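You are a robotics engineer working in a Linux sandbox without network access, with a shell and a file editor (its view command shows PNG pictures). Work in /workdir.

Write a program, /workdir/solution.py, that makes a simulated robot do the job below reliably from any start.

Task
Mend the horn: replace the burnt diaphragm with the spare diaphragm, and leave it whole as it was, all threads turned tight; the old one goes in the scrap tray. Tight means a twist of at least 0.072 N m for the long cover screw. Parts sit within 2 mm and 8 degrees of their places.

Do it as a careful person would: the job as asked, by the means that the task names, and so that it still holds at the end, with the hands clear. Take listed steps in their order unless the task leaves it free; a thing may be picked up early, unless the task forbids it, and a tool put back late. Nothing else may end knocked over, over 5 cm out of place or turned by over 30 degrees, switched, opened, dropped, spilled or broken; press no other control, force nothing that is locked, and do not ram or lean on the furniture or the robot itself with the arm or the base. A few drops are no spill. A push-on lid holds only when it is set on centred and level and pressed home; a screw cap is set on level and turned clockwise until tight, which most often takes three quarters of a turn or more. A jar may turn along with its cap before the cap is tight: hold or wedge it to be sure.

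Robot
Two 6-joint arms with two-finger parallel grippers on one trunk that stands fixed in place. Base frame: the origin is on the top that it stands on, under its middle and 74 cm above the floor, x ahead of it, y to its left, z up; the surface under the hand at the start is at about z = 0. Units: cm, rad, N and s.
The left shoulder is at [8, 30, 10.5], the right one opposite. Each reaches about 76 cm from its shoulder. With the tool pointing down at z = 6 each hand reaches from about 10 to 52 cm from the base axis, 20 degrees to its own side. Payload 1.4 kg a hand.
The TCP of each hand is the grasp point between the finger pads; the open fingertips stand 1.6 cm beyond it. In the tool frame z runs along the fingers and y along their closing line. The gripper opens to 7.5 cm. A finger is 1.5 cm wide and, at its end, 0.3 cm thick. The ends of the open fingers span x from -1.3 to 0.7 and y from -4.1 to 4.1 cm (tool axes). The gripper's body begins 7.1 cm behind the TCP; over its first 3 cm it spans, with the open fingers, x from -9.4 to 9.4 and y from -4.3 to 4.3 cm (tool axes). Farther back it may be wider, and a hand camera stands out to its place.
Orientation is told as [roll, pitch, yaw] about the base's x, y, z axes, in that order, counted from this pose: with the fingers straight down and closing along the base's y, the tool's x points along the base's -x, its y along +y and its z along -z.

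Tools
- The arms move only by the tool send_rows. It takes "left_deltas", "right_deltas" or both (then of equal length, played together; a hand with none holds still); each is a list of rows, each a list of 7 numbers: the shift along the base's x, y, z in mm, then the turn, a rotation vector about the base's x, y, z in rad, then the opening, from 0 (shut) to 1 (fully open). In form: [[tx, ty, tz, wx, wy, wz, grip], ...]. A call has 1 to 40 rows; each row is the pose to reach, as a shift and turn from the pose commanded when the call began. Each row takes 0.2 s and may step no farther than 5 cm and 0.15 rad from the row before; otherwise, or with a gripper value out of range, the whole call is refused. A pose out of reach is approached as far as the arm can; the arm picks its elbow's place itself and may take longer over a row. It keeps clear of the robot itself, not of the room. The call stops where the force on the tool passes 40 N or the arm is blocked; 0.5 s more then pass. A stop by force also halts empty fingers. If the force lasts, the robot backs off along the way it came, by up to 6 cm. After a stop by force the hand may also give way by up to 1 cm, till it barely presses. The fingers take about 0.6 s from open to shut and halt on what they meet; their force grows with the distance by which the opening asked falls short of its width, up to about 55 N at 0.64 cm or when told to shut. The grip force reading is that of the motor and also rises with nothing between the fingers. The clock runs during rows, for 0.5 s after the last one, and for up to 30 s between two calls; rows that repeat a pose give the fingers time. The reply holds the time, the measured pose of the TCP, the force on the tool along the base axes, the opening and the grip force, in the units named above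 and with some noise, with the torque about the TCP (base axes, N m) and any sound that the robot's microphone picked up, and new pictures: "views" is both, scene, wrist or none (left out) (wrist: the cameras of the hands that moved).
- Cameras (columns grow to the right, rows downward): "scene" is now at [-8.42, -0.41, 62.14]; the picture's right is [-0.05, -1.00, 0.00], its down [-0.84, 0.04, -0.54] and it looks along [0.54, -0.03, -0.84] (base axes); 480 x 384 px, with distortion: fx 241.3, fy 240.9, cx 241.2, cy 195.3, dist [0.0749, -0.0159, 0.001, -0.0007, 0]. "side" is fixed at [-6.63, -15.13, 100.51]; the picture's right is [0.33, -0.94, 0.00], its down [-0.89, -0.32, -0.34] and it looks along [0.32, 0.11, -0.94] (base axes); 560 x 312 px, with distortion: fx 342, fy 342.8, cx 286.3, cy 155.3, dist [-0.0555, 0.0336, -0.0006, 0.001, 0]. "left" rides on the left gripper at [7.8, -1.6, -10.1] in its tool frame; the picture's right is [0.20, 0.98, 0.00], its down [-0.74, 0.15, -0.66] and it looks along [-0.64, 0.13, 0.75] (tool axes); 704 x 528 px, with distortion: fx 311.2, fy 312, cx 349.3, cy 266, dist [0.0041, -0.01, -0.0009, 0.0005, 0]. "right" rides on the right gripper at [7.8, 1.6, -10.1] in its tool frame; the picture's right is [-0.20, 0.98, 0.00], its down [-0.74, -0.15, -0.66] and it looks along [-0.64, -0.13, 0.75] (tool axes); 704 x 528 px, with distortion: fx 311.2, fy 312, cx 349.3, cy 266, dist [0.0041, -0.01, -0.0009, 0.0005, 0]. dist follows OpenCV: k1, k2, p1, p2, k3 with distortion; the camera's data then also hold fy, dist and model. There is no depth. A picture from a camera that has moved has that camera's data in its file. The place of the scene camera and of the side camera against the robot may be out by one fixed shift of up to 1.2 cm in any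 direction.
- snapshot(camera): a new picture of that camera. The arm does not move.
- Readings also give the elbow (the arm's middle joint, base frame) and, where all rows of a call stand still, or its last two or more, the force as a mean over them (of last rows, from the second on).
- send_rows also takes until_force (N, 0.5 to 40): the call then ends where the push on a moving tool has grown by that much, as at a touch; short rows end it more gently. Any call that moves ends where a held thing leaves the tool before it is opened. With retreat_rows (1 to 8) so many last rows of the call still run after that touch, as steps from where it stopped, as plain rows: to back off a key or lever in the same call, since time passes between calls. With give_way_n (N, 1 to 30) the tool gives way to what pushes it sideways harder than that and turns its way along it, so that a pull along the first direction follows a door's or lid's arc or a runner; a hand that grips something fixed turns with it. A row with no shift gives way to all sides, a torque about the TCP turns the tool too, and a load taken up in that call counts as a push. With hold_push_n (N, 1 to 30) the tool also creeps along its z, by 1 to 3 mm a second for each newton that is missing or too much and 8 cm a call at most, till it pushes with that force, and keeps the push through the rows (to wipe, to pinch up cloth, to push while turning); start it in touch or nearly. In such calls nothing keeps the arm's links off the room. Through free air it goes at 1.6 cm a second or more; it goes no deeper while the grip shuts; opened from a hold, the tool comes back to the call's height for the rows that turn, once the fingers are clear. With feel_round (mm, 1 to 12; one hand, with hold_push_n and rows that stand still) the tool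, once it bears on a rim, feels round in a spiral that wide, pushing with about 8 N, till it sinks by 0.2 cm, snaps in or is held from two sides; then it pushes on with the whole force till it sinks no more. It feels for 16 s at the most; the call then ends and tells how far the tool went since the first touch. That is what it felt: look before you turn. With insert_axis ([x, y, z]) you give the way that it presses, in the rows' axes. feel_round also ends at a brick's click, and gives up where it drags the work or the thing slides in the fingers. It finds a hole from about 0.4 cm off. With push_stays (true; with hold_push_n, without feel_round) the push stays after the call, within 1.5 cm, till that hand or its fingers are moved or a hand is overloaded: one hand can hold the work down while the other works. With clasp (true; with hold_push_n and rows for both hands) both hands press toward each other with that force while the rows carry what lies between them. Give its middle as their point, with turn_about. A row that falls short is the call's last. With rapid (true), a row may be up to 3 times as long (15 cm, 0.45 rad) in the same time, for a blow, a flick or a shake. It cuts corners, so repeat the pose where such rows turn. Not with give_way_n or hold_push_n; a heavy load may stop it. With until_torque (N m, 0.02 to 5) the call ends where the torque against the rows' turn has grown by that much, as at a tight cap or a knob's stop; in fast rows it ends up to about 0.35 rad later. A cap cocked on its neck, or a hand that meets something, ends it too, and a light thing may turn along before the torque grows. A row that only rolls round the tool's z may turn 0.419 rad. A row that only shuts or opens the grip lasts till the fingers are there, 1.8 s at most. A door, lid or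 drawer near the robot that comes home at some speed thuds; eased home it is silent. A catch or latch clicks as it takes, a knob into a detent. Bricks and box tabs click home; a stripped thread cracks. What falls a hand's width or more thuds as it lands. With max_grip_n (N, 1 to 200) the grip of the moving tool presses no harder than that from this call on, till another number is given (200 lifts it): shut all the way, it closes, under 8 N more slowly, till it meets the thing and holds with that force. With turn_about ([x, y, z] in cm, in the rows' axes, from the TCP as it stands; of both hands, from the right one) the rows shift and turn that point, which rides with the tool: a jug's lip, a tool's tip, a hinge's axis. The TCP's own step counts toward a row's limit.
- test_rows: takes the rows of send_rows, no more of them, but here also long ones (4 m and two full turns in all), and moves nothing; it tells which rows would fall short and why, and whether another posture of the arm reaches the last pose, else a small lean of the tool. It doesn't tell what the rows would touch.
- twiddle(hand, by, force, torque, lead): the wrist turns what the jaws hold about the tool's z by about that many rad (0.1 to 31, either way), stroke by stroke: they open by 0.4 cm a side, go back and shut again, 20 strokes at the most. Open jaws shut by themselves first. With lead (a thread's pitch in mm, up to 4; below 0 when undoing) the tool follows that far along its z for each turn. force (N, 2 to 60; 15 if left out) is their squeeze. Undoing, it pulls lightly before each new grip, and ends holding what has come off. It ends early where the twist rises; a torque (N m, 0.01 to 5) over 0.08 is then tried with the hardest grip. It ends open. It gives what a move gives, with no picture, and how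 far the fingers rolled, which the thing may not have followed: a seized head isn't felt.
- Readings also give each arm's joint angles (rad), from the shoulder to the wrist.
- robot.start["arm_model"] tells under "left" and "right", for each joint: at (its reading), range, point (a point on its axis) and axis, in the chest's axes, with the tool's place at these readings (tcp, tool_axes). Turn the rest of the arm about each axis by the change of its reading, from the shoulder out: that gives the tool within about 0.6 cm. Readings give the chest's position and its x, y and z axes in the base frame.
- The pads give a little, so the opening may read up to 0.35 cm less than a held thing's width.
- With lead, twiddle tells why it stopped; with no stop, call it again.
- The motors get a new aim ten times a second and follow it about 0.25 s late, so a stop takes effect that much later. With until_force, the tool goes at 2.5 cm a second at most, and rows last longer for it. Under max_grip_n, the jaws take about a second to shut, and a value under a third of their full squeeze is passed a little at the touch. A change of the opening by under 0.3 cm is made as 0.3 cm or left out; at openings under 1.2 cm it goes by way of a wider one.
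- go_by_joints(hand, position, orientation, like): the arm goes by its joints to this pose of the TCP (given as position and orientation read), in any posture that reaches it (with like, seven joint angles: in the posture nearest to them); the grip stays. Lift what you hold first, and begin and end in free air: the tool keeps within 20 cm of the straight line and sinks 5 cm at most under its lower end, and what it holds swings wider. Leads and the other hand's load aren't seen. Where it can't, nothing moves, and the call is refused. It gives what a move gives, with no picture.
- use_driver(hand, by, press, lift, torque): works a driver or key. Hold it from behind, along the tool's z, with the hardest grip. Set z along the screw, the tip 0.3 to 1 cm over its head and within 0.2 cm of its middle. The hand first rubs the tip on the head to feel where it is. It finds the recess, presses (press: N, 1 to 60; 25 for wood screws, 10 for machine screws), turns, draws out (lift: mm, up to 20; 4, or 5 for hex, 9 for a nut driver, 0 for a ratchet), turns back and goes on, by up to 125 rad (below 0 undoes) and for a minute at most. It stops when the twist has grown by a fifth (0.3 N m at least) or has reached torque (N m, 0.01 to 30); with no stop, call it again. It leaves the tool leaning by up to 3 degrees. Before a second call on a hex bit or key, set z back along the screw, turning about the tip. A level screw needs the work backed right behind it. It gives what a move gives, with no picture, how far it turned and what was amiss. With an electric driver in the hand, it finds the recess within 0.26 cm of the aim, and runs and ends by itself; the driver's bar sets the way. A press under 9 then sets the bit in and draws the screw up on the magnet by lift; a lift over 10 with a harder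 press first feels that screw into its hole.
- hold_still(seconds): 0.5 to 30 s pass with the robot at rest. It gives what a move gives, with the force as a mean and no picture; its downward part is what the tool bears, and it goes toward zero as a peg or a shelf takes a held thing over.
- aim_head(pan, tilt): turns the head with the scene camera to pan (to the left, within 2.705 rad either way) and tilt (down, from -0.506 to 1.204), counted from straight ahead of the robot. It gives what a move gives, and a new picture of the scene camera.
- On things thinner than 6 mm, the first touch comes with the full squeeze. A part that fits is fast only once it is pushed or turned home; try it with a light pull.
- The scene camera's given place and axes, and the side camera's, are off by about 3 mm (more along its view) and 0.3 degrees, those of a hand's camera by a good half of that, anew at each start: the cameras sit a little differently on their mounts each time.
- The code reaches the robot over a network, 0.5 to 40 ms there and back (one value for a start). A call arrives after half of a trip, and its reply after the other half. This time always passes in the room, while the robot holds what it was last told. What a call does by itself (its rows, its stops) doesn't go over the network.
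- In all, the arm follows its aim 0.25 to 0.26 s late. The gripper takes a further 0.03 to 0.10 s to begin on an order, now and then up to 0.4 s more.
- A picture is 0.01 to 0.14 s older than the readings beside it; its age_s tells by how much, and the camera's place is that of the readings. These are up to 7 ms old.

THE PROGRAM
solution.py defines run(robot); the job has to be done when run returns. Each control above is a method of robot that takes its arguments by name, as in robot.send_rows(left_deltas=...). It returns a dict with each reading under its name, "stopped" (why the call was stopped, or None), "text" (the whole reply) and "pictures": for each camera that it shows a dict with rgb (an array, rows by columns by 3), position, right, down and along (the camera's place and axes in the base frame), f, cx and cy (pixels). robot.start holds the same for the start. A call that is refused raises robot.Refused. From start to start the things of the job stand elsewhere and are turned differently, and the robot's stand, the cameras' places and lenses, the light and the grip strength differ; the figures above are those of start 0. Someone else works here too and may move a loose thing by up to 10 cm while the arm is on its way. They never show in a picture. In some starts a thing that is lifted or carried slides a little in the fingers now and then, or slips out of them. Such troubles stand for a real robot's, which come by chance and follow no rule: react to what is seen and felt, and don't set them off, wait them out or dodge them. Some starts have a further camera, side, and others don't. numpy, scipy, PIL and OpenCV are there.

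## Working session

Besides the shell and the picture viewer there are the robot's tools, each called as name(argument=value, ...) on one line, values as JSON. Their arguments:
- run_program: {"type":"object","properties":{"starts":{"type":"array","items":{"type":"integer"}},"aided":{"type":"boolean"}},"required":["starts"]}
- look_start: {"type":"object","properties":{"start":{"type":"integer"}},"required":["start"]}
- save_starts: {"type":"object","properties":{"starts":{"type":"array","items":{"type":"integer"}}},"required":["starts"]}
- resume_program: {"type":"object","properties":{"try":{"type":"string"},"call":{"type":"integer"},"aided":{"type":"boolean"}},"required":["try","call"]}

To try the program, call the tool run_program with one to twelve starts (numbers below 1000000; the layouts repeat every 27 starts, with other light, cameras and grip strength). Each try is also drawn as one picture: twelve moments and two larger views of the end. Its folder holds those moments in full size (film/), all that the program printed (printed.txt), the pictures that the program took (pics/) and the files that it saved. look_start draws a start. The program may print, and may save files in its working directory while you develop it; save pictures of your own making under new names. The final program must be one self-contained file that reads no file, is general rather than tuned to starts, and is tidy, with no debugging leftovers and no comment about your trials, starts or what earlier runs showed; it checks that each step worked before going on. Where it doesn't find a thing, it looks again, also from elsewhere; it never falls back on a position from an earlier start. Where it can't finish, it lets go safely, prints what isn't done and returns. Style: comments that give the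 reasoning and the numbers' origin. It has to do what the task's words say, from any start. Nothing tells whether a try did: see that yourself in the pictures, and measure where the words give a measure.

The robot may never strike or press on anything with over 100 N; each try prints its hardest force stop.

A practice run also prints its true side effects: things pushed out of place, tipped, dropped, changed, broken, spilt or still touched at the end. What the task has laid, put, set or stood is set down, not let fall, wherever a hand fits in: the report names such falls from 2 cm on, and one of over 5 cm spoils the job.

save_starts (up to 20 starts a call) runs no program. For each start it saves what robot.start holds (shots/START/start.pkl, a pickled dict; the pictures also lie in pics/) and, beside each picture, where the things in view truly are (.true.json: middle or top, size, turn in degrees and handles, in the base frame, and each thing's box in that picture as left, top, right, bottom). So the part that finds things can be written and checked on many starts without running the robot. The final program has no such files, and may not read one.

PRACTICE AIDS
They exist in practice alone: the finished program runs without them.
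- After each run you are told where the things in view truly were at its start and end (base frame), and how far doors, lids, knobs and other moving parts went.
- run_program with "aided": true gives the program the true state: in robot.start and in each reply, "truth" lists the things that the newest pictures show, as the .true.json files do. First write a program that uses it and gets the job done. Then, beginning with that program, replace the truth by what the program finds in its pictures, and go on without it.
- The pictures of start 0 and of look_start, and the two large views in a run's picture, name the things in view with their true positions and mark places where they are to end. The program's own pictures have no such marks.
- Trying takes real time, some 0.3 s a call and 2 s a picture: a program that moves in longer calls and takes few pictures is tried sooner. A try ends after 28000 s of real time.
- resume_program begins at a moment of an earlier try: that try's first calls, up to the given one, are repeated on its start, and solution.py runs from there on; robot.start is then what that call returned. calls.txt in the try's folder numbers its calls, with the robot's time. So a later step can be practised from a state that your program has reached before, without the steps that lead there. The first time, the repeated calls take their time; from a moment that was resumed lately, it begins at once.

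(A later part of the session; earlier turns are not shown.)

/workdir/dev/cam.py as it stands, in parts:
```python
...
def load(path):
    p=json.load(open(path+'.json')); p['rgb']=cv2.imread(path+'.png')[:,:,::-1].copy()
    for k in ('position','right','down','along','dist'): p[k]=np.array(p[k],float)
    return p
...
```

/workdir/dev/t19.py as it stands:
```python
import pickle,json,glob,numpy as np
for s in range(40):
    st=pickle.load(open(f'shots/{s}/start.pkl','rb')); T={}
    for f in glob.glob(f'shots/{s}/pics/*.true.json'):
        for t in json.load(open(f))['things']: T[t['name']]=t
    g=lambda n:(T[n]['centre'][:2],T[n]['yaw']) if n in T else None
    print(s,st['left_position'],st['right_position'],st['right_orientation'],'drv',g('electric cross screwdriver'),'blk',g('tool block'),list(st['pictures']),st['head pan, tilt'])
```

View /workdir/start0/pics/000_scene.png

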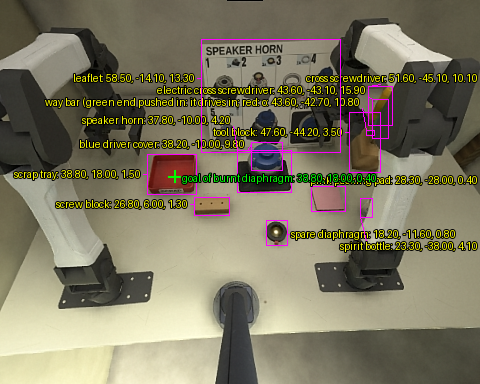

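```bash
cd /workdir && python dev/t14.py; python dev/t19.py | head -30; ls runs; cat shots/0/pics/000_scene.true.json | head -c 6000
```

```text
0 H [ 37.8 -10. ] spare [ 18.2 -11.6   0.8] 173.0 0 rR 22 rL 43 drv [ 43.6 -43.1] -13.0 leaf [ 58.5 -14.1] -89.0 pad [ -9.5 -18. ]
1 H [32.8 -5. ] spare [18.3 -1.4  0.8] -55.0 0 rR 31 rL 34 drv [ 36.2 -36.3] -37.0 leaf [55.  -6.4] -89.0 pad [ -9.5 -18. ]
2 H [ 37.8 -10. ] spare [ 28.2 -25.3   1.4] 131.0 14 rR 23 rL 60 drv [ 41.5 -44.6] -13.0 leaf [ 60.9 -10.5] -90.0 pad [ -4.9 -16. ]
3 H [ 32.8 -15. ] spare [ 44.2 -12.4   0.8] 105.0 0 rR 42 rL 57 drv [ 35.5 -44.8] 4.0 leaf [ 61.4 -22.2] -88.0 pad [ -9.5 -18. ]
4 H [ 27.8 -15. ] spare [ 14.6 -21.    0.8] 101.0 0 rR 12 rL 52 drv [ 33.9 -44.6] -4.0 leaf [ 51.2 -16.9] -97.0 pad [ -9.5 -18. ]
5 H [ 37.8 -10. ] spare [ 40.4 -26.7   0.8] 146.0 0 rR 35 rL 66 drv [ 32.9 -41.1] 13.0 leaf [ 63.5 -15.4] -95.0 pad [ -9.5 -18. ]
6 H [ 37.8 -10. ] spare [25.5 -8.3  0.8] 79.0 0 rR 29 rL 43 drv [ 42.8 -36.5] 26.0 leaf [66.8 -1.6] -91.0 pad [ -9.5 -18. ]
7 H [ 37.8 -10. ] spare [ 21.9 -14.8   1.3] -164.0 11 rR 22 rL 48 drv [ 44.3 -40.4] 1.0 leaf [ 62.8 -12.4] -99.0 pad [-18.5 -10.4]
8 H [ 32.8 -10. ] spare [ 13.  -17.1   0.8] 150.0 0 rR 15 rL 48 drv [ 38.1 -38.2] -3.0 leaf [56.2 -8.6] -96.0 pad [ -9.5 -18. ]
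9 H [ 27.8 -10. ] spare [ 40.1 -13.5   0.8] -74.0 0 rR 38 rL 55 drv [nan nan] -29.0 leaf [ 57.  -12.4] -87.0 pad [ -9.5 -18. ]
10 H [ 32.8 -15. ] spare [47.8 -8.3  0.8] 86.0 0 rR 47 rL 57 drv [ 37.6 -39.7] 15.0 leaf [ 63.2 -15. ] -90.0 pad [ -9.5 -18. ]
11 H [32.8  5. ] spare [ 20.1 -10.7   1.6] -167.0 0 rR 24 rL 43 drv [ 40.6 -24.3] -12.0 leaf [57.8 13.8] -83.0 pad [-15.3 -17.4]
12 H [32.8  5. ] spare [15.5  0.4  0.8] 167.0 0 rR 32 rL 31 drv [ 37.8 -27.7] -19.0 leaf [56.9  3.8] -105.0 pad [ -9.5 -18. ]
13 H [32.8  5. ] spare [44.2 11.7  0.8] -68.0 0 rR 57 rL 42 drv [ 37.3 -20.7] -31.0 leaf [60.5  7.9] -91.0 pad [ -9.5 -18. ]
14 H [32.8 -5. ] spare [ 34.8 -19.6   0.8] 153.0 0 rR 31 rL 57 drv [ 38.7 -37.1] -24.0 leaf [58.5 -2.3] -92.0 pad [ -9.5 -18. ]
15 H [32.8 -5. ] spare [ 37.9 -20.8   0.8] -3.0 0 rR 33 rL 60 drv [ 31.9 -34.9] 7.0 leaf [ 58.5 -14.3] -87.0 pad [ -9.5 -18. ]
16 H [ 37.8 -10. ] spare [ 35.8 -28.8   0.8] 104.0 0 rR 30 rL 66 drv [ 36.7 -47. ] 10.0 leaf [65.6 -8.9] -97.0 pad [ -9.5 -18. ]
17 H [ 32.8 -15. ] spare [ 37.7 -33.1   0.8] 106.0 0 rR 32 rL 71 drv [ 34.3 -46.9] 18.0 leaf [ 62.2 -20.2] -89.0 pad [ -9.5 -18. ]
18 H [32.8 -5. ] spare [ 16.3 -18.8   1.6] -102.0 0 rR 15 rL 50 drv [ 39.5 -38. ] -22.0 leaf [57.8  2.1] -82.0 pad [-18.  -10.7]
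19 H [ 37.8 -10. ] spare [ 17.8 -15.3   0.8] 49.0 0 rR 19 rL 47 drv [ 39.5 -47.3] 13.0 leaf [60.5 -3.6] -83.0 pad [ -9.5 -18. ]
20 H [ 27.8 -10. ] spare [ 28.4 -26.1   1.6] -121.0 0 rR 23 rL 60 drv [ 32.6 -42. ] -29.0 leaf [52.2 -7.2] -81.0 pad [  1.9 -18.4]
21 H [ 37.8 -10. ] spare [ 19.5 -12.7   0.8] -147.0 0 rR 22 rL 45 drv [ 41.6 -33.4] -20.0 leaf [ 68.2 -10. ] -90.0 pad [ -9.5 -18. ]
22 H [ 37.8 -10. ] spare [ 41.1 -32.    0.8] 137.0 0 rR 35 rL 71 drv [ 36.8 -43.2] -21.0 leaf [61.5 -4.3] -95.0 pad [ -9.5 -18. ]
23 H [32.8 -5. ] spare [13.4 -6.5  1.4] 23.0 13 rR 25 rL 37 drv [ 33.8 -39.7] -20.0 leaf [58.1  8.6] -91.0 pad [-14.9  -4. ]
24 H [ 32.8 -15. ] spare [ 19.6 -21.6   0.8] -9.0 0 rR 16 rL 53 drv [ 31.9 -47.9] -9.0 leaf [ 55.4 -14.4] -97.0 pad [ -9.5 -18. ]
25 H [ 37.8 -10. ] spare [ 24.2 -13.8   0.8] 41.0 0 rR 24 rL 47 drv [ 37.4 -48.1] 24.0 leaf [ 64.  -19.6] -92.0 pad [ -9.5 -18. ]
26 H [32.8 -5. ] spare [ 19.4 -14.2   0.8] -134.0 0 rR 21 rL 46 drv [ 32.7 -40. ] 2.0 leaf [57.7 -7.3] -74.0 pad [ -9.5 -18. ]
0 [39.7, 29.49, 11.27] [39.9, -29.5, 11.82] [0.009, 0.024, 0.0] drv ([43.6, -43.1], -13.0) blk ([47.6, -44.2], -13.0) ['scene', 'right', 'left', 'side'] [-0.054, 1.002]
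1 [39.12, 29.42, 11.14] [39.85, -29.62, 11.91] [0.005, 0.024, -0.004] drv ([36.2, -36.3], -37.0) blk ([39.5, -38.9], -37.0) ['scene', 'right', 'left', 'side'] [-0.024, 0.887]
2 [39.68, 29.51, 11.25] [39.73, -29.52, 11.87] [0.009, 0.031, 0.0] drv ([41.5, -44.6], -13.0) blk ([45.5, -45.6], -13.0) ['scene', 'right', 'left', 'side'] [-0.096, 0.93]
3 [39.42, 29.44, 11.33] [39.76, -29.46, 11.87] [0.009, 0.031, 0.0] drv ([35.5, -44.8], 4.0) blk ([39.7, -44.6], 4.0) ['scene', 'right', 'left', 'side'] [-0.281, 0.843]
4 [39.75, 29.48, 11.02] [38.8, -22.03, 11.94] [0.004, 0.026, 0.003] drv ([33.9, -44.6], -4.0) blk ([38.0, -44.9], -4.0) ['scene', 'right', 'left', 'side'] [-0.113, 1.026]
5 [39.62, 29.5, 11.23] [39.69, -29.48, 11.86] [0.008, 0.035, -0.002] drv ([32.9, -41.1], 13.0) blk ([37.0, -40.3], 13.0) ['scene', 'right', 'left', 'side'] [-0.094, 0.766]
6 [39.32, 29.55, 11.42] [38.63, -22.17, 11.9] [0.002, 0.04, 0.004] drv ([42.8, -36.5], 26.0) blk ([46.6, -34.8], 26.0) ['scene', 'right', 'left', 'side'] [0.26, 0.951]
7 [39.49, 29.46, 11.29] [39.72, -29.48, 11.86] [0.009, 0.031, -0.003] drv ([44.3, -40.4], 1.0) blk ([48.5, -40.5], 1.0) ['scene', 'right', 'left', 'side'] [0.213, 0.892]
8 [39.6, 29.49, 11.32] [38.79, -22.07, 11.91] [0.002, 0.031, 0.002] drv ([38.1, -38.2], -3.0) blk ([42.2, -38.6], -3.0) ['scene', 'right', 'left', 'side'] [-0.031, 1.052]
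9 [39.84, 29.53, 11.62] [39.55, -29.46, 12.04] [0.009, 0.035, 0.0] drv None blk ([29.2, -44.6], -29.0) ['scene', 'right', 'left', 'side'] [0.042, 0.965]
10 [39.89, 29.49, 11.17] [38.74, -22.17, 11.82] [0.002, 0.033, 0.002] drv ([37.6, -39.7], 15.0) blk ([41.7, -38.7], 15.0) ['scene', 'right', 'left', 'side'] [-0.258, 0.915]
11 [39.66, 29.47, 11.81] [29.25, -37.42, 12.41] [0.014, 0.019, -0.002] drv ([40.6, -24.3], -12.0) blk ([44.6, -25.3], -12.0) ['scene', 'right', 'left', 'side'] [0.473, 0.932]
12 [39.69, 29.5, 11.76] [29.26, -37.71, 12.54] [-0.005, 0.007, 0.008] drv ([37.8, -27.7], -17.0) blk ([41.6, -29.2], -19.0) ['scene', 'right', 'left', 'side'] [0.469, 0.906]
13 [39.71, 29.53, 11.64] [29.3, -37.47, 12.27] [0.013, 0.018, -0.002] drv ([37.3, -20.7], -31.0) blk ([40.8, -22.9], -31.0) ['scene', 'right', 'left', 'side'] [0.511, 0.771]
14 [39.71, 29.46, 11.3] [38.75, -22.13, 11.89] [0.002, 0.035, -0.002] drv ([38.7, -37.1], -24.0) blk ([42.4, -38.9], -24.0) ['scene', 'right', 'left', 'side'] [-0.147, 1.136]
15 [39.6, 29.48, 11.17] [38.79, -22.01, 11.76] [0.002, 0.035, -0.012] drv ([31.9, -34.9], 12.0) blk ([35.8, -34.2], 7.0) ['scene', 'right', 'left', 'side'] [0.047, 0.942]
16 [39.72, 29.45, 10.36] [39.69, -29.48, 11.81] [0.01, 0.035, 0.01] drv ([36.7, -47.0], 10.0) blk ([40.8, -46.4], 10.0) ['scene', 'right', 'left', 'side'] [-0.173, 0.771]
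17 [39.58, 29.51, 11.31] [39.48, -29.47, 11.98] [0.01, 0.04, -0.002] drv ([34.3, -46.9], 18.0) blk ([38.3, -45.7], 18.0) ['scene', 'right', 'left', 'side'] [-0.175, 1.15]
18 [39.83, 29.41, 11.18] [38.63, -22.14, 11.89] [0.0, 0.04, 0.002] drv ([39.5, -38.0], -22.0) blk ([43.3, -39.7], -22.0) ['scene', 'right', 'left', 'side'] [0.075, 1.042]
19 [39.66, 29.48, 11.35] [39.52, -29.45, 12.0] [0.011, 0.04, 0.0] drv ([39.5, -47.3], 13.0) blk ([43.5, -46.5], 13.0) ['scene', 'right', 'left', 'side'] [-0.012, 1.0]
20 [39.65, 29.45, 11.37] [39.76, -29.51, 12.02] [0.007, 0.023, 0.007] drv ([32.6, -42.0], -29.0) blk ([36.2, -44.1], -29.0) ['scene', 'right', 'left', 'side'] [-0.024, 1.007]
21 [39.68, 29.48, 11.93] [38.8, -22.1, 12.58] [0.005, 0.01, 0.0] drv ([41.6, -33.4], -20.0) blk ([45.4, -34.9], -20.0) ['scene', 'right', 'left', 'side'] [-0.093, 0.942]
22 [39.83, 29.45, 11.33] [39.73, -29.46, 11.84] [0.007, 0.033, -0.002] drv ([36.8, -43.2], -21.0) blk ([40.6, -44.8], -21.0) ['scene', 'right', 'left', 'side'] [-0.178, 0.7]
23 [39.56, 29.54, 11.24] [39.65, -29.51, 11.9] [0.009, 0.037, -0.003] drv ([33.8, -39.7], -20.0) blk ([37.6, -41.2], -20.0) ['scene', 'right', 'left', 'side'] [0.058, 0.932]
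24 [39.8, 29.51, 11.31] [39.6, -29.43, 11.92] [0.011, 0.036, 0.0] drv ([31.9, -47.9], -9.0) blk ([36.0, -48.7], -9.0) ['scene', 'right', 'left', 'side'] [-0.267, 1.136]
25 [39.61, 29.53, 11.2] [39.66, -29.49, 11.85] [0.01, 0.035, -0.003] drv ([37.4, -48.1], 24.0) blk ([41.3, -46.5], 24.0) ['scene', 'right', 'left', 'side'] [-0.112, 0.902]
26 [39.6, 29.47, 11.28] [39.85, -29.41, 11.86] [0.009, 0.026, 0.002] drv ([32.7, -40.0], 2.0) blk ([36.8, -40.0], 2.0) ['scene', 'right', 'left', 'side'] [-0.023, 1.028]
27 [39.66, 29.47, 11.28] [39.89, -29.47, 11.85] [0.009, 0.024, 0.0] drv ([43.6, -43.1], -13.0) blk ([47.6, -44.2], -13.0) ['scene', 'right', 'left', 'side'] [0.332, 1.141]
28 [39.15, 29.43, 10.94] [39.85, -29.79, 11.85] [-0.007, 0.025, -0.004] drv ([36.2, -36.3], -37.0) blk ([39.5, -38.9], -37.0) ['scene', 'right', 'left', 'side'] [0.133, 0.916]
29 [39.68, 29.49, 11.25] [39.77, -29.52, 11.86] [0.009, 0.031, 0.0] drv ([41.5, -44.6], -13.0) blk ([45.5, -45.6], -13.0) ['scene', 'right', 'left', 'side'] [-0.302, 0.874]
003_start0
004_start0
005_start0
006_start0
007_start0
008_start0
009_start0
010_start0
011_start0
012_start0
013_start0
014_start0
015_start0
016_start0
017_start0
018_start0
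019_start0
020_start0
021_start0
022_start0
{"time_s": 0.0, "things": [{"name": "spare diaphragm", "centre": [18.2, -11.6, 0.8], "size": [7.0, 5.4, 1.6], "yaw": 173.0, "tilt": 0, "foot_top_z": [0.0, 1.6], "box": [266, 220, 287, 245]}, {"name": "blue driver cover", "centre": [38.2, -10.0, 9.8], "size": [8.6, 8.7, 4.0], "yaw": -90.0, "tilt": 0, "foot_top_z": [7.8, 11.8], "box": [251, 142, 282, 170]}, {"name": "scrap", "top": [38.8, 18.0, 0.4], "size": [12.4, 12.4], "yaw": -90.0}, {"name": "way bar (green end pushed in: it drives in; red: o", "centre": [43.6, -42.7, 10.8], "moves": "slides", "axis": [-0.23, -0.97, 0.01], "now": -0.5, "shut_open": [-0.5, 0.5], "box": [366, 130, 374, 135]}, {"name": "electric cross screwdriver", "centre": [43.6, -43.1, 15.9], "size": [4.2, 4.2, 13.4], "yaw": -13.0, "tilt": 1, "foot_top_z": [9.2, 22.6], "box": [372, 99, 388, 138]}, {"name": "electric cross screwdriver shaft", "centre": [43.5, -43.2, 5.5], "moves": "turns", "axis": [0.01, 0.01, 1.0], "pivot": [43.4, -43.2, 0.6], "now": 0.1, "shut_open": [0.0, 360.0]}, {"name": "scrap tray", "centre": [38.8, 18.0, 1.5], "size": [13.0, 13.0, 3.0], "yaw": -90.0, "tilt": 0, "foot_top_z": [0.0, 3.0], "box": [147, 154, 196, 194]}, {"name": "pink packing pad", "centre": [28.3, -28.0, 0.4], "size": [8.0, 8.0, 0.8], "yaw": -90.0, "tilt": 0, "foot_top_z": [0.0, 0.8], "box": [311, 186, 345, 211]}, {"name": "tool block", "centre": [47.6, -44.2, 3.5], "size": [19.0, 7.0, 7.0], "yaw": -13.0, "tilt": 0, "foot_top_z": [0.0, 7.0], "box": [349, 112, 380, 172]}, {"name": "cross screwdriver", "centre": [51.6, -45.1, 10.1], "size": [3.2, 2.8, 19.0], "yaw": -13.0, "tilt": 1, "foot_top_z": [0.6, 19.6], "box": [368, 86, 392, 125]}, {"name": "spirit bottle", "centre": [23.3, -38.0, 4.1], "size": [3.4, 3.4, 8.2], "yaw":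 -91.0, "tilt": 0, "foot_top_z": [0.0, 8.2], "box": [360, 198, 372, 217]}, {"name": "speaker horn", "centre": [37.8, -10.0, 4.2], "size": [16.0, 12.0, 8.3], "yaw": -90.0, "tilt": 0, "foot_top_z": [0.0, 8.3], "box": [237, 150, 291, 192]}, {"name": "leaflet", "centre": [58.5, -14.1, 13.3], "size": [42.0, 19.3, 26.5], "yaw": -89.0, "tilt": 0, "foot_top_z": [0.0, 26.5], "box": [201, 39, 340, 152]}, {"name": "screw block", "centre": [26.8, 6.0, 1.3], "size": [9.6, 4.0, 2.6], "yaw": -90.0, "tilt": 0, "foot_top_z": [0.0, 2.6], "box": [194, 197, 229, 215]}]}
```

```bash
cd /workdir && cut -c1-260 runs/022_start0/printed.txt | head -120; python - <<'E'
import pickle
st=pickle.load(open('shots/0/start.pkl','rb'))
print(st.keys()); print(st['arm_model']['right'])
E
```

```text
R right t 193.7 n 2 [ 27.   -13.39  31.55]  lead [ 3.  7. -8. -7.  4.  3.] trim [-1. -6.  4.  0. -1. -2.] F [-0.4, -2.0, -6.8] w 4.16
 see 0 right driver share 0.94 n 102 step [ 0.03 -0.08  0.16  0.06  0.02  0.06] sd [0.5  0.27 0.24 0.14 0.21 0.23]
   bar [(-0.5, [26.1, -13.7, 25.2])] F [-0.2, -1.2, 2.1] [-0.4, -2.1, -7.2] []
 see 1 left driver share 0.91 n 98 step [ 0.34 -3.63 -1.19  0.16 -0.02 -0.43] sd [2.55 2.33 4.78 0.61 0.46 0.55]
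 see 2 left driver share 0.85 n 89 step [ 0.94 -0.98  4.05 -0.52  0.19  0.06] sd [0.59 1.77 4.1  0.58 0.19 0.44]
L left t 205.9 n 9 [23.39 -7.9  25.17] miss [-0.1  -1.15 -4.58  0.74  0.34  0.33] lead [ -5.  10. -10.  -9.  -9.  -7.] trim [ -2.  -4.   4. -10.  -5.  -3.] F [-1.4, 1.5, -1.7] w 0.03
True
 see 3 left driver share 0.90 n 96 step [ 0.36 -0.39  0.14 -0.01  0.06  0.11] sd [0.37 1.2  0.7  0.38 0.16 0.39]
L left t 210.5 n 14 [23.75 -8.73 25.71] miss [-0.55 -0.33  0.86 -0.17 -0.27 -0.09] lead [-2. 12. -9.  8. -1. -5.] trim [-2. -5.  3. -4. -5. -2.] F [-1.2, 1.1, -1.2] w 0.03
   bar [(-0.5, [26.1, -13.7, 25.2])] F [-1.2, 1.1, -1.2] [0.0, -2.2, -5.7] []
tip in drv [-0.02  3.27  9.95] drv moved [0. 0. 0. 0. 0. 0.]
   bar [(-0.5, [26.1, -13.7, 25.2])] F [-1.5, 1.5, -1.4] [0.4, -1.1, -6.1] []
tip in drv [-0.07  3.14  9.87] drv moved [ 0.11 -0.65  0.02 -0.95 -0.18 -0.8 ]
   bar [(-0.48, [26.4, -14.1, 25.2])] F [-1.2, 3.9, -2.3] [-0.4, -1.0, -3.9] []
tip in drv [-0.02  3.06  9.85] drv moved [ 0.12 -1.08  0.03 -1.69 -0.19 -0.9 ]
   bar [(-0.46, [26.5, -14.5, 25.2])] F [-1.2, 4.8, -1.7] [-0.3, -1.4, -4.7] []
tip in drv [-0.15  3.02  9.88] drv moved [ 0.11 -1.65  0.04 -2.61 -0.26 -1.25]
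   bar [(-0.45, [26.7, -14.8, 25.2])] F [-1.6, 4.8, -1.7] [0.6, -2.3, -4.5] []
tip in drv [0.04 2.08 9.93] drv moved [ 0.02 -1.4   0.   -2.2  -0.09 -1.04]
   bar [(0.5, [27.0, -15.6, 25.2])] F [-2.1, 4.4, -1.1] [-0.6, -1.5, -5.4] ['heard: click']
   bar [(0.5, [26.6, -15.0, 25.1])] F [1.8, -2.1, 1.8] [0.6, -1.9, -4.8] []
 see 4 right driver share 0.96 n 104 step [ 0.05 -0.02  0.09  0.04  0.    0.05] sd [0.48 0.25 0.23 0.14 0.2  0.21]
 see 5 left driver share 0.95 n 100 step [ 0.27 -0.42 -0.53  0.1  -0.36  0.07] sd [0.52 1.22 1.95 0.43 0.15 0.36]
R right t 228.3 n 31 [ 25.6  -33.09  30.64]  lead [-2. -5.  7.  9. -2. -1.] trim [ 1.  2. -1.  2.  2.  2.] F [0.9, 0.5, -2.4] w 4.16
 see 6 left horn share 1.00 n 28 step [-0.06  0.75 -0.87  0.08  0.1   0.06] sd [2.14 2.12 3.07 0.37 0.38 0.29]
 see 6 left ring share 0.71 n 135 step [ 0.15  0.35  0.64 -0.12  0.02  0.03] sd [1.06 1.06 0.8  0.23 0.25 0.26]
 see 7 left horn share 1.00 n 87 step [-0.69 -0.3  -0.51 -0.03  0.03  0.03] sd [0.43 0.43 0.7  0.18 0.2  0.25]
 see 7 left ring share 0.78 n 151 step [-0.62 -0.02  0.   -0.01 -0.03 -0.01] sd [0.36 0.37 0.34 0.18 0.18 0.19]
True
short -0.20089230342049305
at left t 237.7 n 37 [37.48 -9.28 10.88] miss [ 0.79  0.3  -2.61  0.37  0.41 -0.19] lead [-2. 12. -5. -1. -2. -1.] trim [-1.  2. -4.  3. -3. -2.] F [-1.6, 1.7, -1.2] w 7.48
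 see 8 left horn share 0.99 n 143 step [-0.34  0.08 -0.36  0.04 -0.06 -0.02] sd [0.3  0.32 0.54 0.16 0.15 0.18]
 see 8 left ring share 0.89 n 176 step [-0.4   0.09  0.13 -0.04 -0.1  -0.  ] sd [0.29 0.3  0.32 0.16 0.16 0.17]
gripped left t 241.2 n 39 [37.46 -9.36 10.81]  lead [-2.  8. -1. -3.  4. -2.] trim [-1.  2. -4.  3. -3. -2.] F [-2.0, 2.5, 0.4] w 5.4
   T clamping ring [37.9, -10.1, 9.5] -93.0 1 [9.0, 10.0] [5.4, 5.4, 0.9]
   T speaker horn [37.8, -10.0, 4.2] -90.0 0 [0.0, 8.3] [16.0, 12.0, 8.3]
short -0.11250287516153253
up left t 244.8 n 42 [37.45 -9.2  12.45]  lead [  0. -23.   2. -10.   6.  -0.] trim [-1.  2. -4.  3. -3. -2.] F [3.7, -4.2, 0.6] w 5.4
 see 9 left horn share 0.98 n 128 step [ 0.74 -0.12  1.22 -0.09 -0.13  0.03] sd [0.31 0.33 0.48 0.15 0.14 0.16]
 see 9 left ring share 0.76 n 134 step [ 0.73 -1.11  0.68 -0.25  0.81  0.  ] sd [1.03 1.04 0.58 1.15 1.15 1.72]
   T clamping ring [37.9, -10.0, 11.0] -93.0 1 [10.5, 11.5] [5.4, 5.4, 0.9]
   T speaker horn [37.8, -10.0, 4.2] -90.0 0 [0.0, 8.3] [16.0, 12.0, 8.3]
 see 10 left ring share 0.75 n 128 step [ 0.01 -0.17  0.03 -0.04  0.06  0.  ] sd [0.37 0.45 0.32 0.24 0.24 1.72]
   T clamping ring [37.8, -9.9, 13.6] -93.0 1 [13.1, 14.1] [5.4, 5.4, 0.9]
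 see 11 left ring share 0.71 n 126 step [ 0.1  -0.18 -0.11  0.   -0.05 -0.  ] sd [0.31 0.37 0.28 0.19 0.2  1.72]
   T clamping ring [36.3, 4.0, 2.2] -65.0 2 [1.7, 2.8] [5.4, 5.4, 0.9]
short 0.02694368397908213
down left t 256.3 n 50 [35.72  4.42  1.81] miss [ 6.73 -5.12  0.86 -0.77 -0.76  0.35] lead [-3. 39. 21. 18.  4.  3.] trim [-1. -2. -3. -2. -3. -5.] F [-3.0, 2.5, 6.7] w 5.4
 see 12 left ring share 0.27 n 47 step [-0.02  0.04  0.05  0.01  0.02  0.  ] sd [0.28 0.32 0.26 0.17 0.18 1.72]
   T clamping ring [36.7, 3.7, 1.7] -64.0 0 [1.2, 2.1] [5.4, 5.4, 0.9]
 see 13 left ring share 0.37 n 84 step [-0.12 -0.45  0.39 -0.14 -0.03 -0.  ] sd [0.3  0.39 0.46 0.18 0.18 1.72]
   T clamping ring [36.7, 3.7, 1.7] -64.0 0 [1.2, 2.1] [5.4, 5.4, 0.9]
 see 14 left ring share 0.32 n 72 step [ 0.93 -2.81  2.65 -0.51 -0.15 -0.  ] sd [0.42 0.83 0.81 0.22 0.18 1.72]
 see 15 left ring share 0.39 n 45 step [ 1.05 -3.46  2.67 -0.54 -0.18 -0.  ] sd [0.66 1.47 1.24 0.28 0.19 1.72]
 see 16 left horn share 0.98 n 43 step [-2.17 -1.75 -0.2  -0.12  0.15 -0.22] sd [2.08 2.2  2.98 0.4  0.37 0.26]
 see 16 left burnt share 0.09 n 14 step [ 1.01  0.68 -0.01 -0.03 -0.   -1.19] sd [1.05 1.06 0.42 0.2  0.21 1.72]
 see 17 left horn share 0.99 n 104 step [-0.8  -0.28 -0.67  0.11 -0.02 -0.08] sd [0.41 0.4  0.74 0.17 0.18 0.22]
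 see 17 left burnt share 0.11 n 15 step [-1.31 -0.75 -0.05  0.02 -0.01  1.75] sd [1.04 1.04 0.35 0.19 0.18 1.72]
True
short -0.13012264051659558
at left t 279.7 n 68 [37.5  -9.32  9.96] miss [ 0.49 -0.02 -2.82  0.44  0.08 -0.19] lead [ 2. 15. -7.  8.  4. -3.] trim [-1. -2.  2. -2. -3. -1.] F [-1.5, 1.3, -0.4] w 7.51
 see 18 left horn share 0.99 n 163 step [ 0.05  0.39 -0.46  0.05 -0.07  0.01] sd [0.31 0.33 0.57 0.17 0.15 0.17]
 see 18 left burnt share 0.09 n 13 step [ 1.2   0.59  0.1  -0.02 -0.   -1.43] sd [1.03 1.04 0.33 0.19 0.18 1.72]
gripped left t 286.1 n 70 [37.52 -9.32  9.96]  lead [ 2. 14. -6.  7.  4. -2.] trim [-1. -2.  2. -2. -3. -1.] F [-2.4, 2.5, 0.4] w 0.0
   T burnt diaphragm [36.7, 3.7, 0.8] -64.0 0 [0.0, 1.6] [7.0, 5.4, 1.6]
   T speaker horn [37.8, -10.0, 4.2] -90.0 0 [0.0, 8.3] [16.0, 12.0, 8.3]
short -0.11738449889019079
up left t 289.5 n 73 [37.45 -9.25 11.74]  lead [  2. -17.   2.  -5.   2.  -2.] trim [-1. -2.  2. -2. -3. -1.] F [1.6, -1.7, -0.2] w 0.0
 see 19 left horn share 0.99 n 151 step [ 0.31 -0.33  1.08  0.02 -0.13 -0.06] sd [0.31 0.34 0.5  0.16 0.14 0.15]
 see 19 left burnt share 0.14 n 18 step [ 1.39  2.37 -0.39 -1.11  0.36 -1.22] sd [1.44 1.44 0.59 1.16 1.15 2.42]
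   T burnt diaphragm [36.7, 3.7, 0.8] -64.0 0 [0.0, 1.6] [7.0, 5.4, 1.6]
   T speaker horn [37.8, -10.0, 4.2] -90.0 0 [0.0, 8.3] [16.0, 12.0, 8.3]
 see 20 left burnt share 0.22 n 29 step [ 1.09 -1.88  0.92  2.65  0.09  0.12] sd [1.44 1.44 0.59 1.16 1.15 2.42]
   T burnt diaphragm [36.7, 3.7, 0.8] -64.0 0 [0.0, 1.6] [7.0, 5.4, 1.6]
 see 21 left burnt share 0.08 n 11 step [ 1.4   0.08  0.16  0.54 -0.14 -1.8 ] sd [1.44 1.44 0.59 1.16 1.15 2.42]
   T burnt diaphragm [36.7, 3.7, 0.8] -64.0 0 [0.0, 1.6] [7.0, 5.4, 1.6]
short -0.02409907404499015
down left t 301.2 n 80 [37.81 18.55  2.02] miss [-2.97  2.19 -5.2  -0.01  0.82  0.43] lead [-0. 12.  3.  2.  7.  3.] trim [ 1. -2. -4. -2. -2. -3.] F [-1.4, 1.0, 0.0] w 0.0
 see 22 left burnt share 0.06 n 8 step [ 0.03  2.25 -0.55 -1.26 -0.03 -0.14] sd [1.44 1.44 0.59 1.16 1.15 2.42]
   T burnt diaphragm [36.7, 3.7, 0.8] -64.0 0 [0.0, 1.6] [7.0, 5.4, 1.6]
 see 23 left burnt share 0.10 n 15 step [-0.66  2.74 -0.77 -0.84 -0.2  -0.36] sd [1.44 1.44 0.69 1.16 1.15 2.42]
   T burnt diaphragm [36.7, 3.7, 0.8] -64.0 0 [0.0, 1.6] [7.0, 5.4, 1.6]
 see 24 left burnt share 0.02 n 3 step [ 0.76  0.57  0.01  0.01  0.09 -1.24] sd [1.48 1.61 0.96 1.16 1.16 2.42]
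 see 25 left burnt share 0.00 n 0 step [ 0.  0.  0.  0. -0.  0.] sd [1.59 2.01 1.34 1.18 1.16 2.42]
 see 26 left horn share 1.00 n 178 step [-1.2  -0.09 -1.25  0.17  0.09 -0.14] sd [2.55 2.34 3.25 0.41 0.42 0.33]
 see 27 left horn share 0.98 n 123 step [ 1.41  0.79  1.22 -0.04 -0.21  0.24] sd [1.07 1.13 1.33 0.25 0.23 0.26]
 see 28 left horn share 0.99 n 144 step [0.32 0.89 0.55 0.07 0.04 0.06] sd [0.72 0.79 0.79 0.2  0.19 0.23]
 see 29 left horn share 0.99 n 174 step [-0.23  0.75  0.56  0.03  0.05 -0.12] sd [0.8  0.78 0.71 0.2  0.19 0.24]
 see 30 left spare share 0.83 n 130 step [ 1.71 -3.66  0.51 -0.12 -0.01  2.09] sd [3.3  3.35 0.95 0.3  0.31 1.76]
 see 31 left spare share 0.65 n 107 step [ 0.1  -0.02 -0.47 -0.36  0.23 -0.04] sd [1.4  0.82 1.45 0.33 0.36 0.43]
 see 32 left spare share 0.80 n 123 step [-0.47 -1.2  -0.36 -0.25  0.08 -0.09] sd [1.55 0.9  1.54 0.28 0.38 0.43]
 see 33 left spare share 0.42 n 54 step [-0.53  0.15  0.78  0.17  0.03  0.04] sd [1.64 0.78 1.73 0.27 0.4  0.36]
 see 34 left spare share 0.51 n 74 step [-1.87  1.71  0.91  0.09  0.22 -0.26] sd [2.01 0.98 1.84 0.29 0.45 0.39]
saved s9.pkl t 350.5 calls 109
dict_keys(['stopped', 'text', 't', 'left_position', 'left_orientation', 'left_ft_force', 'left_ft_torque', 'left_gripper_width', 'left_finger_force', 'left_joint angles', 'left_elbow', 'right_position', 'right_orientation', 'right_ft_force', 'right_ft_torque', 'right_gripper_width', 'right_finger_force', 'right_joint angles', 'right_elbow', 'chest position', 'chest axes', 'head pan, tilt', 'pictures', 'arm_model'])
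{'at': [0.0096, 0.45989, 0.0, 1.28805, 1.41825, 1.56172, 0.00942], 'range': [[-2.58309, 3.01942], [-1.53589, 2.05949], [0.0, 0.0], [0.03491, 3.05433], [-1.53589, 1.53589], [0.03491, 3.10669], [-2.05949, 2.05949]], 'point': [[6.0, -30.0, -4.09], [8.0, -29.98, 0.0], [8.0, -29.98, 0.0], [19.72, -29.86, 23.66], [44.89, -29.62, 25.25], [48.66, -29.59, 17.75], [44.62, -29.59, 14.32]], 'axis': [[0.0, 0.0, 1.0], [-0.0097, 1.0, 0.0], [0.0, 0.0, 0.0], [-0.0097, 1.0, 0.0], [-0.0097, 1.0, 0.0], [-0.9997, -0.0097, 0.0247], [-0.0248, 0.0089, -0.9997]], 'slides': [False, False, False, False, False, False, False], 'tcp': [39.9, -29.48, 1.33], 'tool_axes': [[-0.9997, -0.0002, 0.0248], [0.0001, 1.0, 0.0089], [-0.0248, 0.0089, -0.9997]]}
```

```bash
cd /workdir && cut -c1-330 runs/016_start0/printed.txt | head -90; ls runs/016_start0 runs/016_start0/film
```

```text
 see 0 left horn share 0.97 n 206 step [-1.14  0.01 -0.6   0.04  0.11 -0.04] sd [1.   0.73 0.72 0.17 0.18 0.19]
 see 0 left cover share 0.67 n 70 step [ 0.05 -0.06  0.02 -0.02 -0.   -0.02] sd [0.32 0.4  0.34 0.19 0.18 0.28]
 see 0 left driver share 0.85 n 84 step [-0.55 -0.74 -0.67 -0.03  0.02 -0.04] sd [1.   1.17 1.35 0.24 0.31 0.32]
 see 1 left horn share 0.97 n 199 step [-1.18 -0.48 -0.03  0.09  0.15 -0.22] sd [2.34 2.13 2.04 0.34 0.29 0.41]
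 see 1 left cover share 0.42 n 47 step [-0.   -0.14 -0.21 -0.01 -0.    0.  ] sd [0.42 0.39 0.37 0.2  0.19 0.3 ]
 see 1 left driver share 0.95 n 90 step [-0.91 -1.51  0.16 -0.08  0.09 -0.15] sd [0.63 0.91 0.49 0.23 0.22 0.31]
True
over t 100.8 TIP [35.68 -6.42 11.19] [0.11 0.29] true ([35.8, -6.6, 11.2], 4034.4) screw [([35.8, -6.4, 9.0], -90.0)] F [-0.2, -0.8, -4.1] [0.0, -0.02, 0.01] []
dip t 102.3 TIP [35.85 -6.31 10.65] [0.66 0.79] true ([35.9, -6.5, 10.6], 4034.4) screw [([35.8, -6.4, 9.0], -90.0)] F [0.3, -0.4, -2.5] [-0.03, 0.03, 0.03] []
off [ 0.15  0.13 10.65]
3 t 103.3 TIP [35.72 -6.45 10.54] [1.07 0.93] true ([35.7, -6.5, 10.5], 4034.4) screw [([35.8, -6.4, 9.0], -90.0)] F [1.8, 1.0, -1.2] [0.1, -0.07, 0.0] []
6 t 104.2 TIP [35.65 -6.28 10.41] [1.26 0.91] true ([35.7, -6.5, 10.5], 4034.4) screw [([35.8, -6.4, 9.0], -90.0)] F [0.9, 1.4, 2.4] [0.12, -0.07, -0.01] []
8 t 105.2 TIP [35.68 -6.32 10.35] [1.36 0.93] true ([35.7, -6.5, 10.5], 4034.4) screw [([35.8, -6.5, 9.0], -90.0)] F [1.0, 1.7, 3.4] [0.13, -0.07, 0.02] []
10 t 106.1 TIP [35.75 -6.35 10.22] [1.43 0.94] true ([35.7, -6.5, 10.4], 4130.1) screw [([35.7, -6.5, 9.0], -66.0)] F [1.0, 1.9, 8.4] [-0.09, 0.09, -0.01] []
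12 t 107.1 TIP [35.75 -6.34 10.27] [1.37 0.89] true ([35.7, -6.5, 10.5], 4621.5) screw [([35.7, -6.5, 9.1], 66.0)] F [0.7, 1.3, 11.0] [-0.14, 0.27, -0.07] []
14 t 108.1 TIP [35.65 -6.32 10.33] [1.41 0.86] true ([35.8, -6.5, 10.7], 5298.5) screw [([35.7, -6.5, 9.3], 23.0)] F [-0.7, 1.0, 12.6] [-0.12, 0.33, -0.03] []
14 t 109.0 TIP [35.68 -6.38 10.46] [1.24 0.75] true ([35.8, -6.5, 10.8], 6066.0) screw [([35.7, -6.5, 9.4], 69.0)] F [-1.9, -0.2, 9.3] [-0.03, 0.07, -0.07] []
14 t 110.0 TIP [35.69 -6.37 10.46] [1.21 0.76] true ([35.8, -6.5, 10.8], 6698.1) screw [([35.8, -6.5, 9.4], -19.0)] F [-0.5, 0.5, 9.9] [0.0, 0.07, -0.01] []
14 t 111.0 TIP [35.69 -6.37 10.46] [1.21 0.76] true ([35.8, -6.5, 10.8], 7303.3) screw [([35.8, -6.5, 9.4], -133.0)] F [-1.4, 0.4, 9.4] [-0.02, 0.08, -0.02] []
14 t 111.9 TIP [35.69 -6.37 10.46] [1.21 0.76] true ([35.8, -6.5, 10.8], 7900.6) screw [([35.8, -6.5, 9.4], 104.0)] F [-1.7, 0.2, 9.7] [0.01, 0.15, -0.04] []
eased t 113.1 TIP [35.7  -6.28 10.82] [0.47 0.37] true ([35.8, -6.5, 10.8], 8206.5) screw [([35.8, -6.5, 9.4], 50.0)] F [0.5, 0.6, -0.2] [-0.07, 0.21, 0.01] []
up t 114.4 TIP [35.76 -6.4  11.99] [-1.05 -0.71] true ([35.8, -6.5, 11.9], 8206.5) screw [([35.8, -6.5, 9.4], 53.0)] F [3.6, 2.4, 1.0] [0.02, -0.04, -0.03] []
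aside t 115.6 TIP [35.23 -5.77 11.95] [-1.08 -0.58] true ([35.3, -5.9, 11.9], 8206.5) screw [([35.8, -6.5, 9.4], 53.0)] F [0.3, -0.4, -2.3] [0.01, 0.0, 0.08] []
 see 2 left horn share 0.98 n 209 step [ 1.64  1.34  0.34 -0.07  0.11  0.25] sd [0.71 0.78 1.04 0.19 0.16 0.2 ]
 see 2 left cover share 0.51 n 60 step [ 0.18  0.13 -0.22 -0.04  0.05  0.06] sd [0.35 0.35 0.34 0.19 0.18 0.29]
 see 2 left driver share 0.87 n 80 step [ 1.05  2.19 -1.6  -0.13  0.45  0.4 ] sd [0.7  1.14 1.11 0.21 0.24 0.31]
 see 3 left horn share 0.98 n 207 step [-0.76 -0.5  -1.11  0.07 -0.06 -0.09] sd [2.29 1.79 1.91 0.3  0.36 0.35]
 see 3 left cover share 0.78 n 91 step [-0.08 -0.12 -0.06  0.02 -0.02 -0.02] sd [0.34 0.44 0.39 0.21 0.19 0.28]
 see 3 left driver share 0.89 n 76 step [ 0.03  0.28  0.43 -0.05  0.01  0.02] sd [0.56 0.84 0.5  0.21 0.2  0.29]
True
over t 126.3 TIP [41.87 -9.94 11.36] [-0.18 -0.04] true ([41.9, -10.0, 11.4], 8206.5) screw [([41.9, -10.0, 9.0], -90.0)] F [2.3, 1.3, -0.8] [0.01, -0.04, 0.01] []
dip t 127.9 TIP [41.76 -9.87 10.4 ] [1.   0.48] true ([41.9, -9.9, 10.5], 8206.5) screw [([41.9, -10.0, 9.0], -90.0)] F [1.1, 0.6, -1.6] [-0.02, -0.05, 0.01] []
off [-0.06  0.12 10.41]
3 t 128.8 TIP [41.78 -9.86 10.34] [0.99 0.47] true ([41.9, -10.0, 10.5], 8206.5) screw [([41.9, -10.0, 9.0], -90.0)] F [-0.7, -0.3, -1.3] [0.0, -0.1, 0.0] []
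6 t 129.8 TIP [41.74 -9.78 10.31] [0.98 0.56] true ([41.9, -10.0, 10.5], 8206.5) screw [([41.9, -10.0, 9.0], -90.0)] F [1.9, 1.1, 5.0] [-0.04, 0.15, 0.05] []
8 t 130.8 TIP [41.79 -9.76 10.21] [1.03 0.55] true ([41.9, -10.0, 10.4], 8280.0) screw [([41.9, -10.0, 9.0], -66.0)] F [1.5, 0.3, 5.9] [-0.02, 0.12, -0.01] []
10 t 131.7 TIP [41.81 -9.77 10.23] [1.01 0.51] true ([41.9, -10.0, 10.5], 8608.5) screw [([41.9, -10.0, 9.1], -97.0)] F [1.0, -0.6, 7.2] [-0.17, 0.1, -0.03] []
12 t 132.7 TIP [41.8  -9.83 10.32] [0.97 0.46] true ([41.9, -10.0, 10.6], 9084.3) screw [([41.9, -10.0, 9.2], 19.0)] F [1.0, 0.5, 10.3] [-0.1, 0.19, -0.05] []
14 t 133.6 TIP [41.71 -9.74 10.37] [1.03 0.42] true ([41.9, -10.0, 10.7], 9733.7) screw [([41.9, -10.0, 9.3], -52.0)] F [-0.3, -0.3, 11.2] [-0.13, 0.21, -0.04] []
14 t 134.6 TIP [41.71 -9.79 10.43] [0.94 0.44] true ([41.9, -10.0, 10.8], 10434.0) screw [([41.9, -10.0, 9.4], -74.0)] F [-1.2, -0.6, 10.8] [-0.06, 0.14, -0.01] []
14 t 135.6 TIP [41.71 -9.78 10.43] [0.93 0.44] true ([41.9, -10.0, 10.8], 11060.1) screw [([41.9, -10.0, 9.4], -168.0)] F [-1.4, -0.9, 8.4] [-0.07, 0.15, -0.01] []
14 t 136.5 TIP [41.71 -9.79 10.43] [0.94 0.44] true ([41.9, -10.0, 10.8], 11691.2) screw [([41.9, -10.0, 9.4], 103.0)] F [-0.8, 0.6, 9.2] [-0.02, 0.18, -0.04] []
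14 t 137.5 TIP [41.71 -9.78 10.43] [0.93 0.44] true ([41.9, -10.0, 10.8], 12335.8) screw [([41.9, -10.0, 9.4], 28.0)] F [-0.5, 0.2, 8.9] [-0.07, 0.11, 0.01] []
eased t 138.6 TIP [41.81 -9.79 10.69] [0.46 0.2 ] true ([42.0, -10.0, 10.8], 12652.0) screw [([41.9, -10.0, 9.4], -9.0)] F [-0.9, -0.9, -4.8] [0.04, -0.07, -0.01] []
up t 140.2 TIP [41.82 -9.77 11.96] [-1.17 -0.63] true ([41.9, -9.9, 12.0], 12652.0) screw [([41.9, -10.0, 9.4], -9.0)] F [3.2, 1.3, -0.5] [0.0, -0.02, 0.01] []
aside t 141.3 TIP [42.81 -9.64 12.05] [-1.45 -0.88] true ([42.8, -9.6, 12.2], 12652.0) screw [([41.9, -10.0, 9.4], -9.0)] F [-4.9, -2.0, -9.3] [0.08, -0.06, -0.05] []
saved s5.pkl t 144.7 calls 79
 see 4 left horn share 0.98 n 179 step [-0.05 -3.07  1.61 -0.23 -0.24 -0.19] sd [1.28 1.04 1.05 0.19 0.22 0.23]
 see 4 left cover share 0.54 n 63 step [ 0.06  0.01  0.28 -0.07 -0.04  0.02] sd [0.31 0.39 0.34 0.19 0.18 0.27]
 see 5 left horn share 0.97 n 162 step [ 0.17  0.43 -0.28 -0.02 -0.    0.09] sd [1.21 1.15 1.34 0.23 0.23 0.25]
 see 5 left cover share 0.55 n 64 step [-0.18  0.01 -0.02  0.02 -0.04  0.02] sd [0.32 0.36 0.33 0.19 0.17 0.27]
 see 6 left horn share 0.99 n 174 step [ 0.06  1.05 -0.32  0.21  0.05  0.15] sd [1.02 0.94 0.6  0.2  0.19 0.26]
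 see 6 left cover share 0.39 n 45 step [-0.03  0.   -0.11 -0.02  0.01  0.01] sd [0.33 0.32 0.3  0.18 0.17 0.27]
 see 7 left horn share 0.98 n 138 step [ 1.55  0.37  0.5  -0.18  0.06  0.12] sd [1.39 1.41 1.69 0.27 0.26 0.26]
 see 7 left cover share 0.38 n 41 step [ 0.22  0.23 -0.11 -0.03  0.04  0.09] sd [0.32 0.36 0.39 0.19 0.17 0.27]
   T {'name': 'blue driver cover', 'centre': [38.2, -10.0, 9.8], 'yaw': -90.0, 'tilt': 0, 'foot_top_z': [7.8, 11.8]}
   T {'name': 'long cover screw', 'centre': [41.9, -10.0, 9.4], 'yaw': -9.0, 'tilt': 0, 'foot_top_z': [7.7, 11.1]}
   T {'name': 'long cover screw', 'centre': [35.8, -6.5, 9.4], 'yaw': 53.0, 'tilt': 0, 'foot_top_z': [7.7, 11.1]}
   T {'name': 'long cover screw', 'centre': [35.8, -13.6, 9.4], 'yaw': -75.0, 'tilt': 0, 'foot_top_z': [7.7, 11.1]}
   T {'name': 'electric cross screwdriver', 'centre': [28.9, -33.9, 29.8], 'yaw': 0.0, 'tilt': 0, 'foot_top_z': [23.1, 36.5]}
   T {'name': 'electric cross screwdriver shaft', 'centre': [28.9, -33.8, 19.4], 'axis': [0.0, 0.0, 1.0], 'pivot': [28.8, -33.8, 14.5], 'now': 12652.0}
   T {'name': 'speaker horn', 'centre': [37.8, -10.0, 4.2], 'yaw': -90.0, 'tilt': 0, 'foot_top_z': [0.0, 8.3]}
   T {'name': 'screw block', 'centre': [26.8, 6.0, 1.3], 'yaw': -90.0, 'tilt': 0, 'foot_top_z': [0.0, 2.6]}
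   T {'name': 'cross screwdriver', 'centre': [51.5, -45.1, 10.1], 'yaw': -13.0, 'tilt': 1, 'foot_top_z': [0.6, 19.6]}
saved s6.pkl t 151.3 calls 87
runs/016_start0:
calls.txt
film
film.png
fit00.png
fit01.png
fit02.png
fit03.png
fit04.png
fit05.png
fit06.png
fit07.png
pics
printed.txt
s5.pkl
s6.pkl
solution.py
view00.pkl
view01.pkl
view02.pkl
view03.pkl
view04.pkl
view05.pkl
view06.pkl
view07.pkl

runs/016_start0/film:
00_90s.png
01_97s.png
02_102s.png
03_102s.png
04_108s.png
05_114s.png
06_122s.png
07_130s.png
08_137s.png
09_137s.png
10_145s.png
11_151s.png
```

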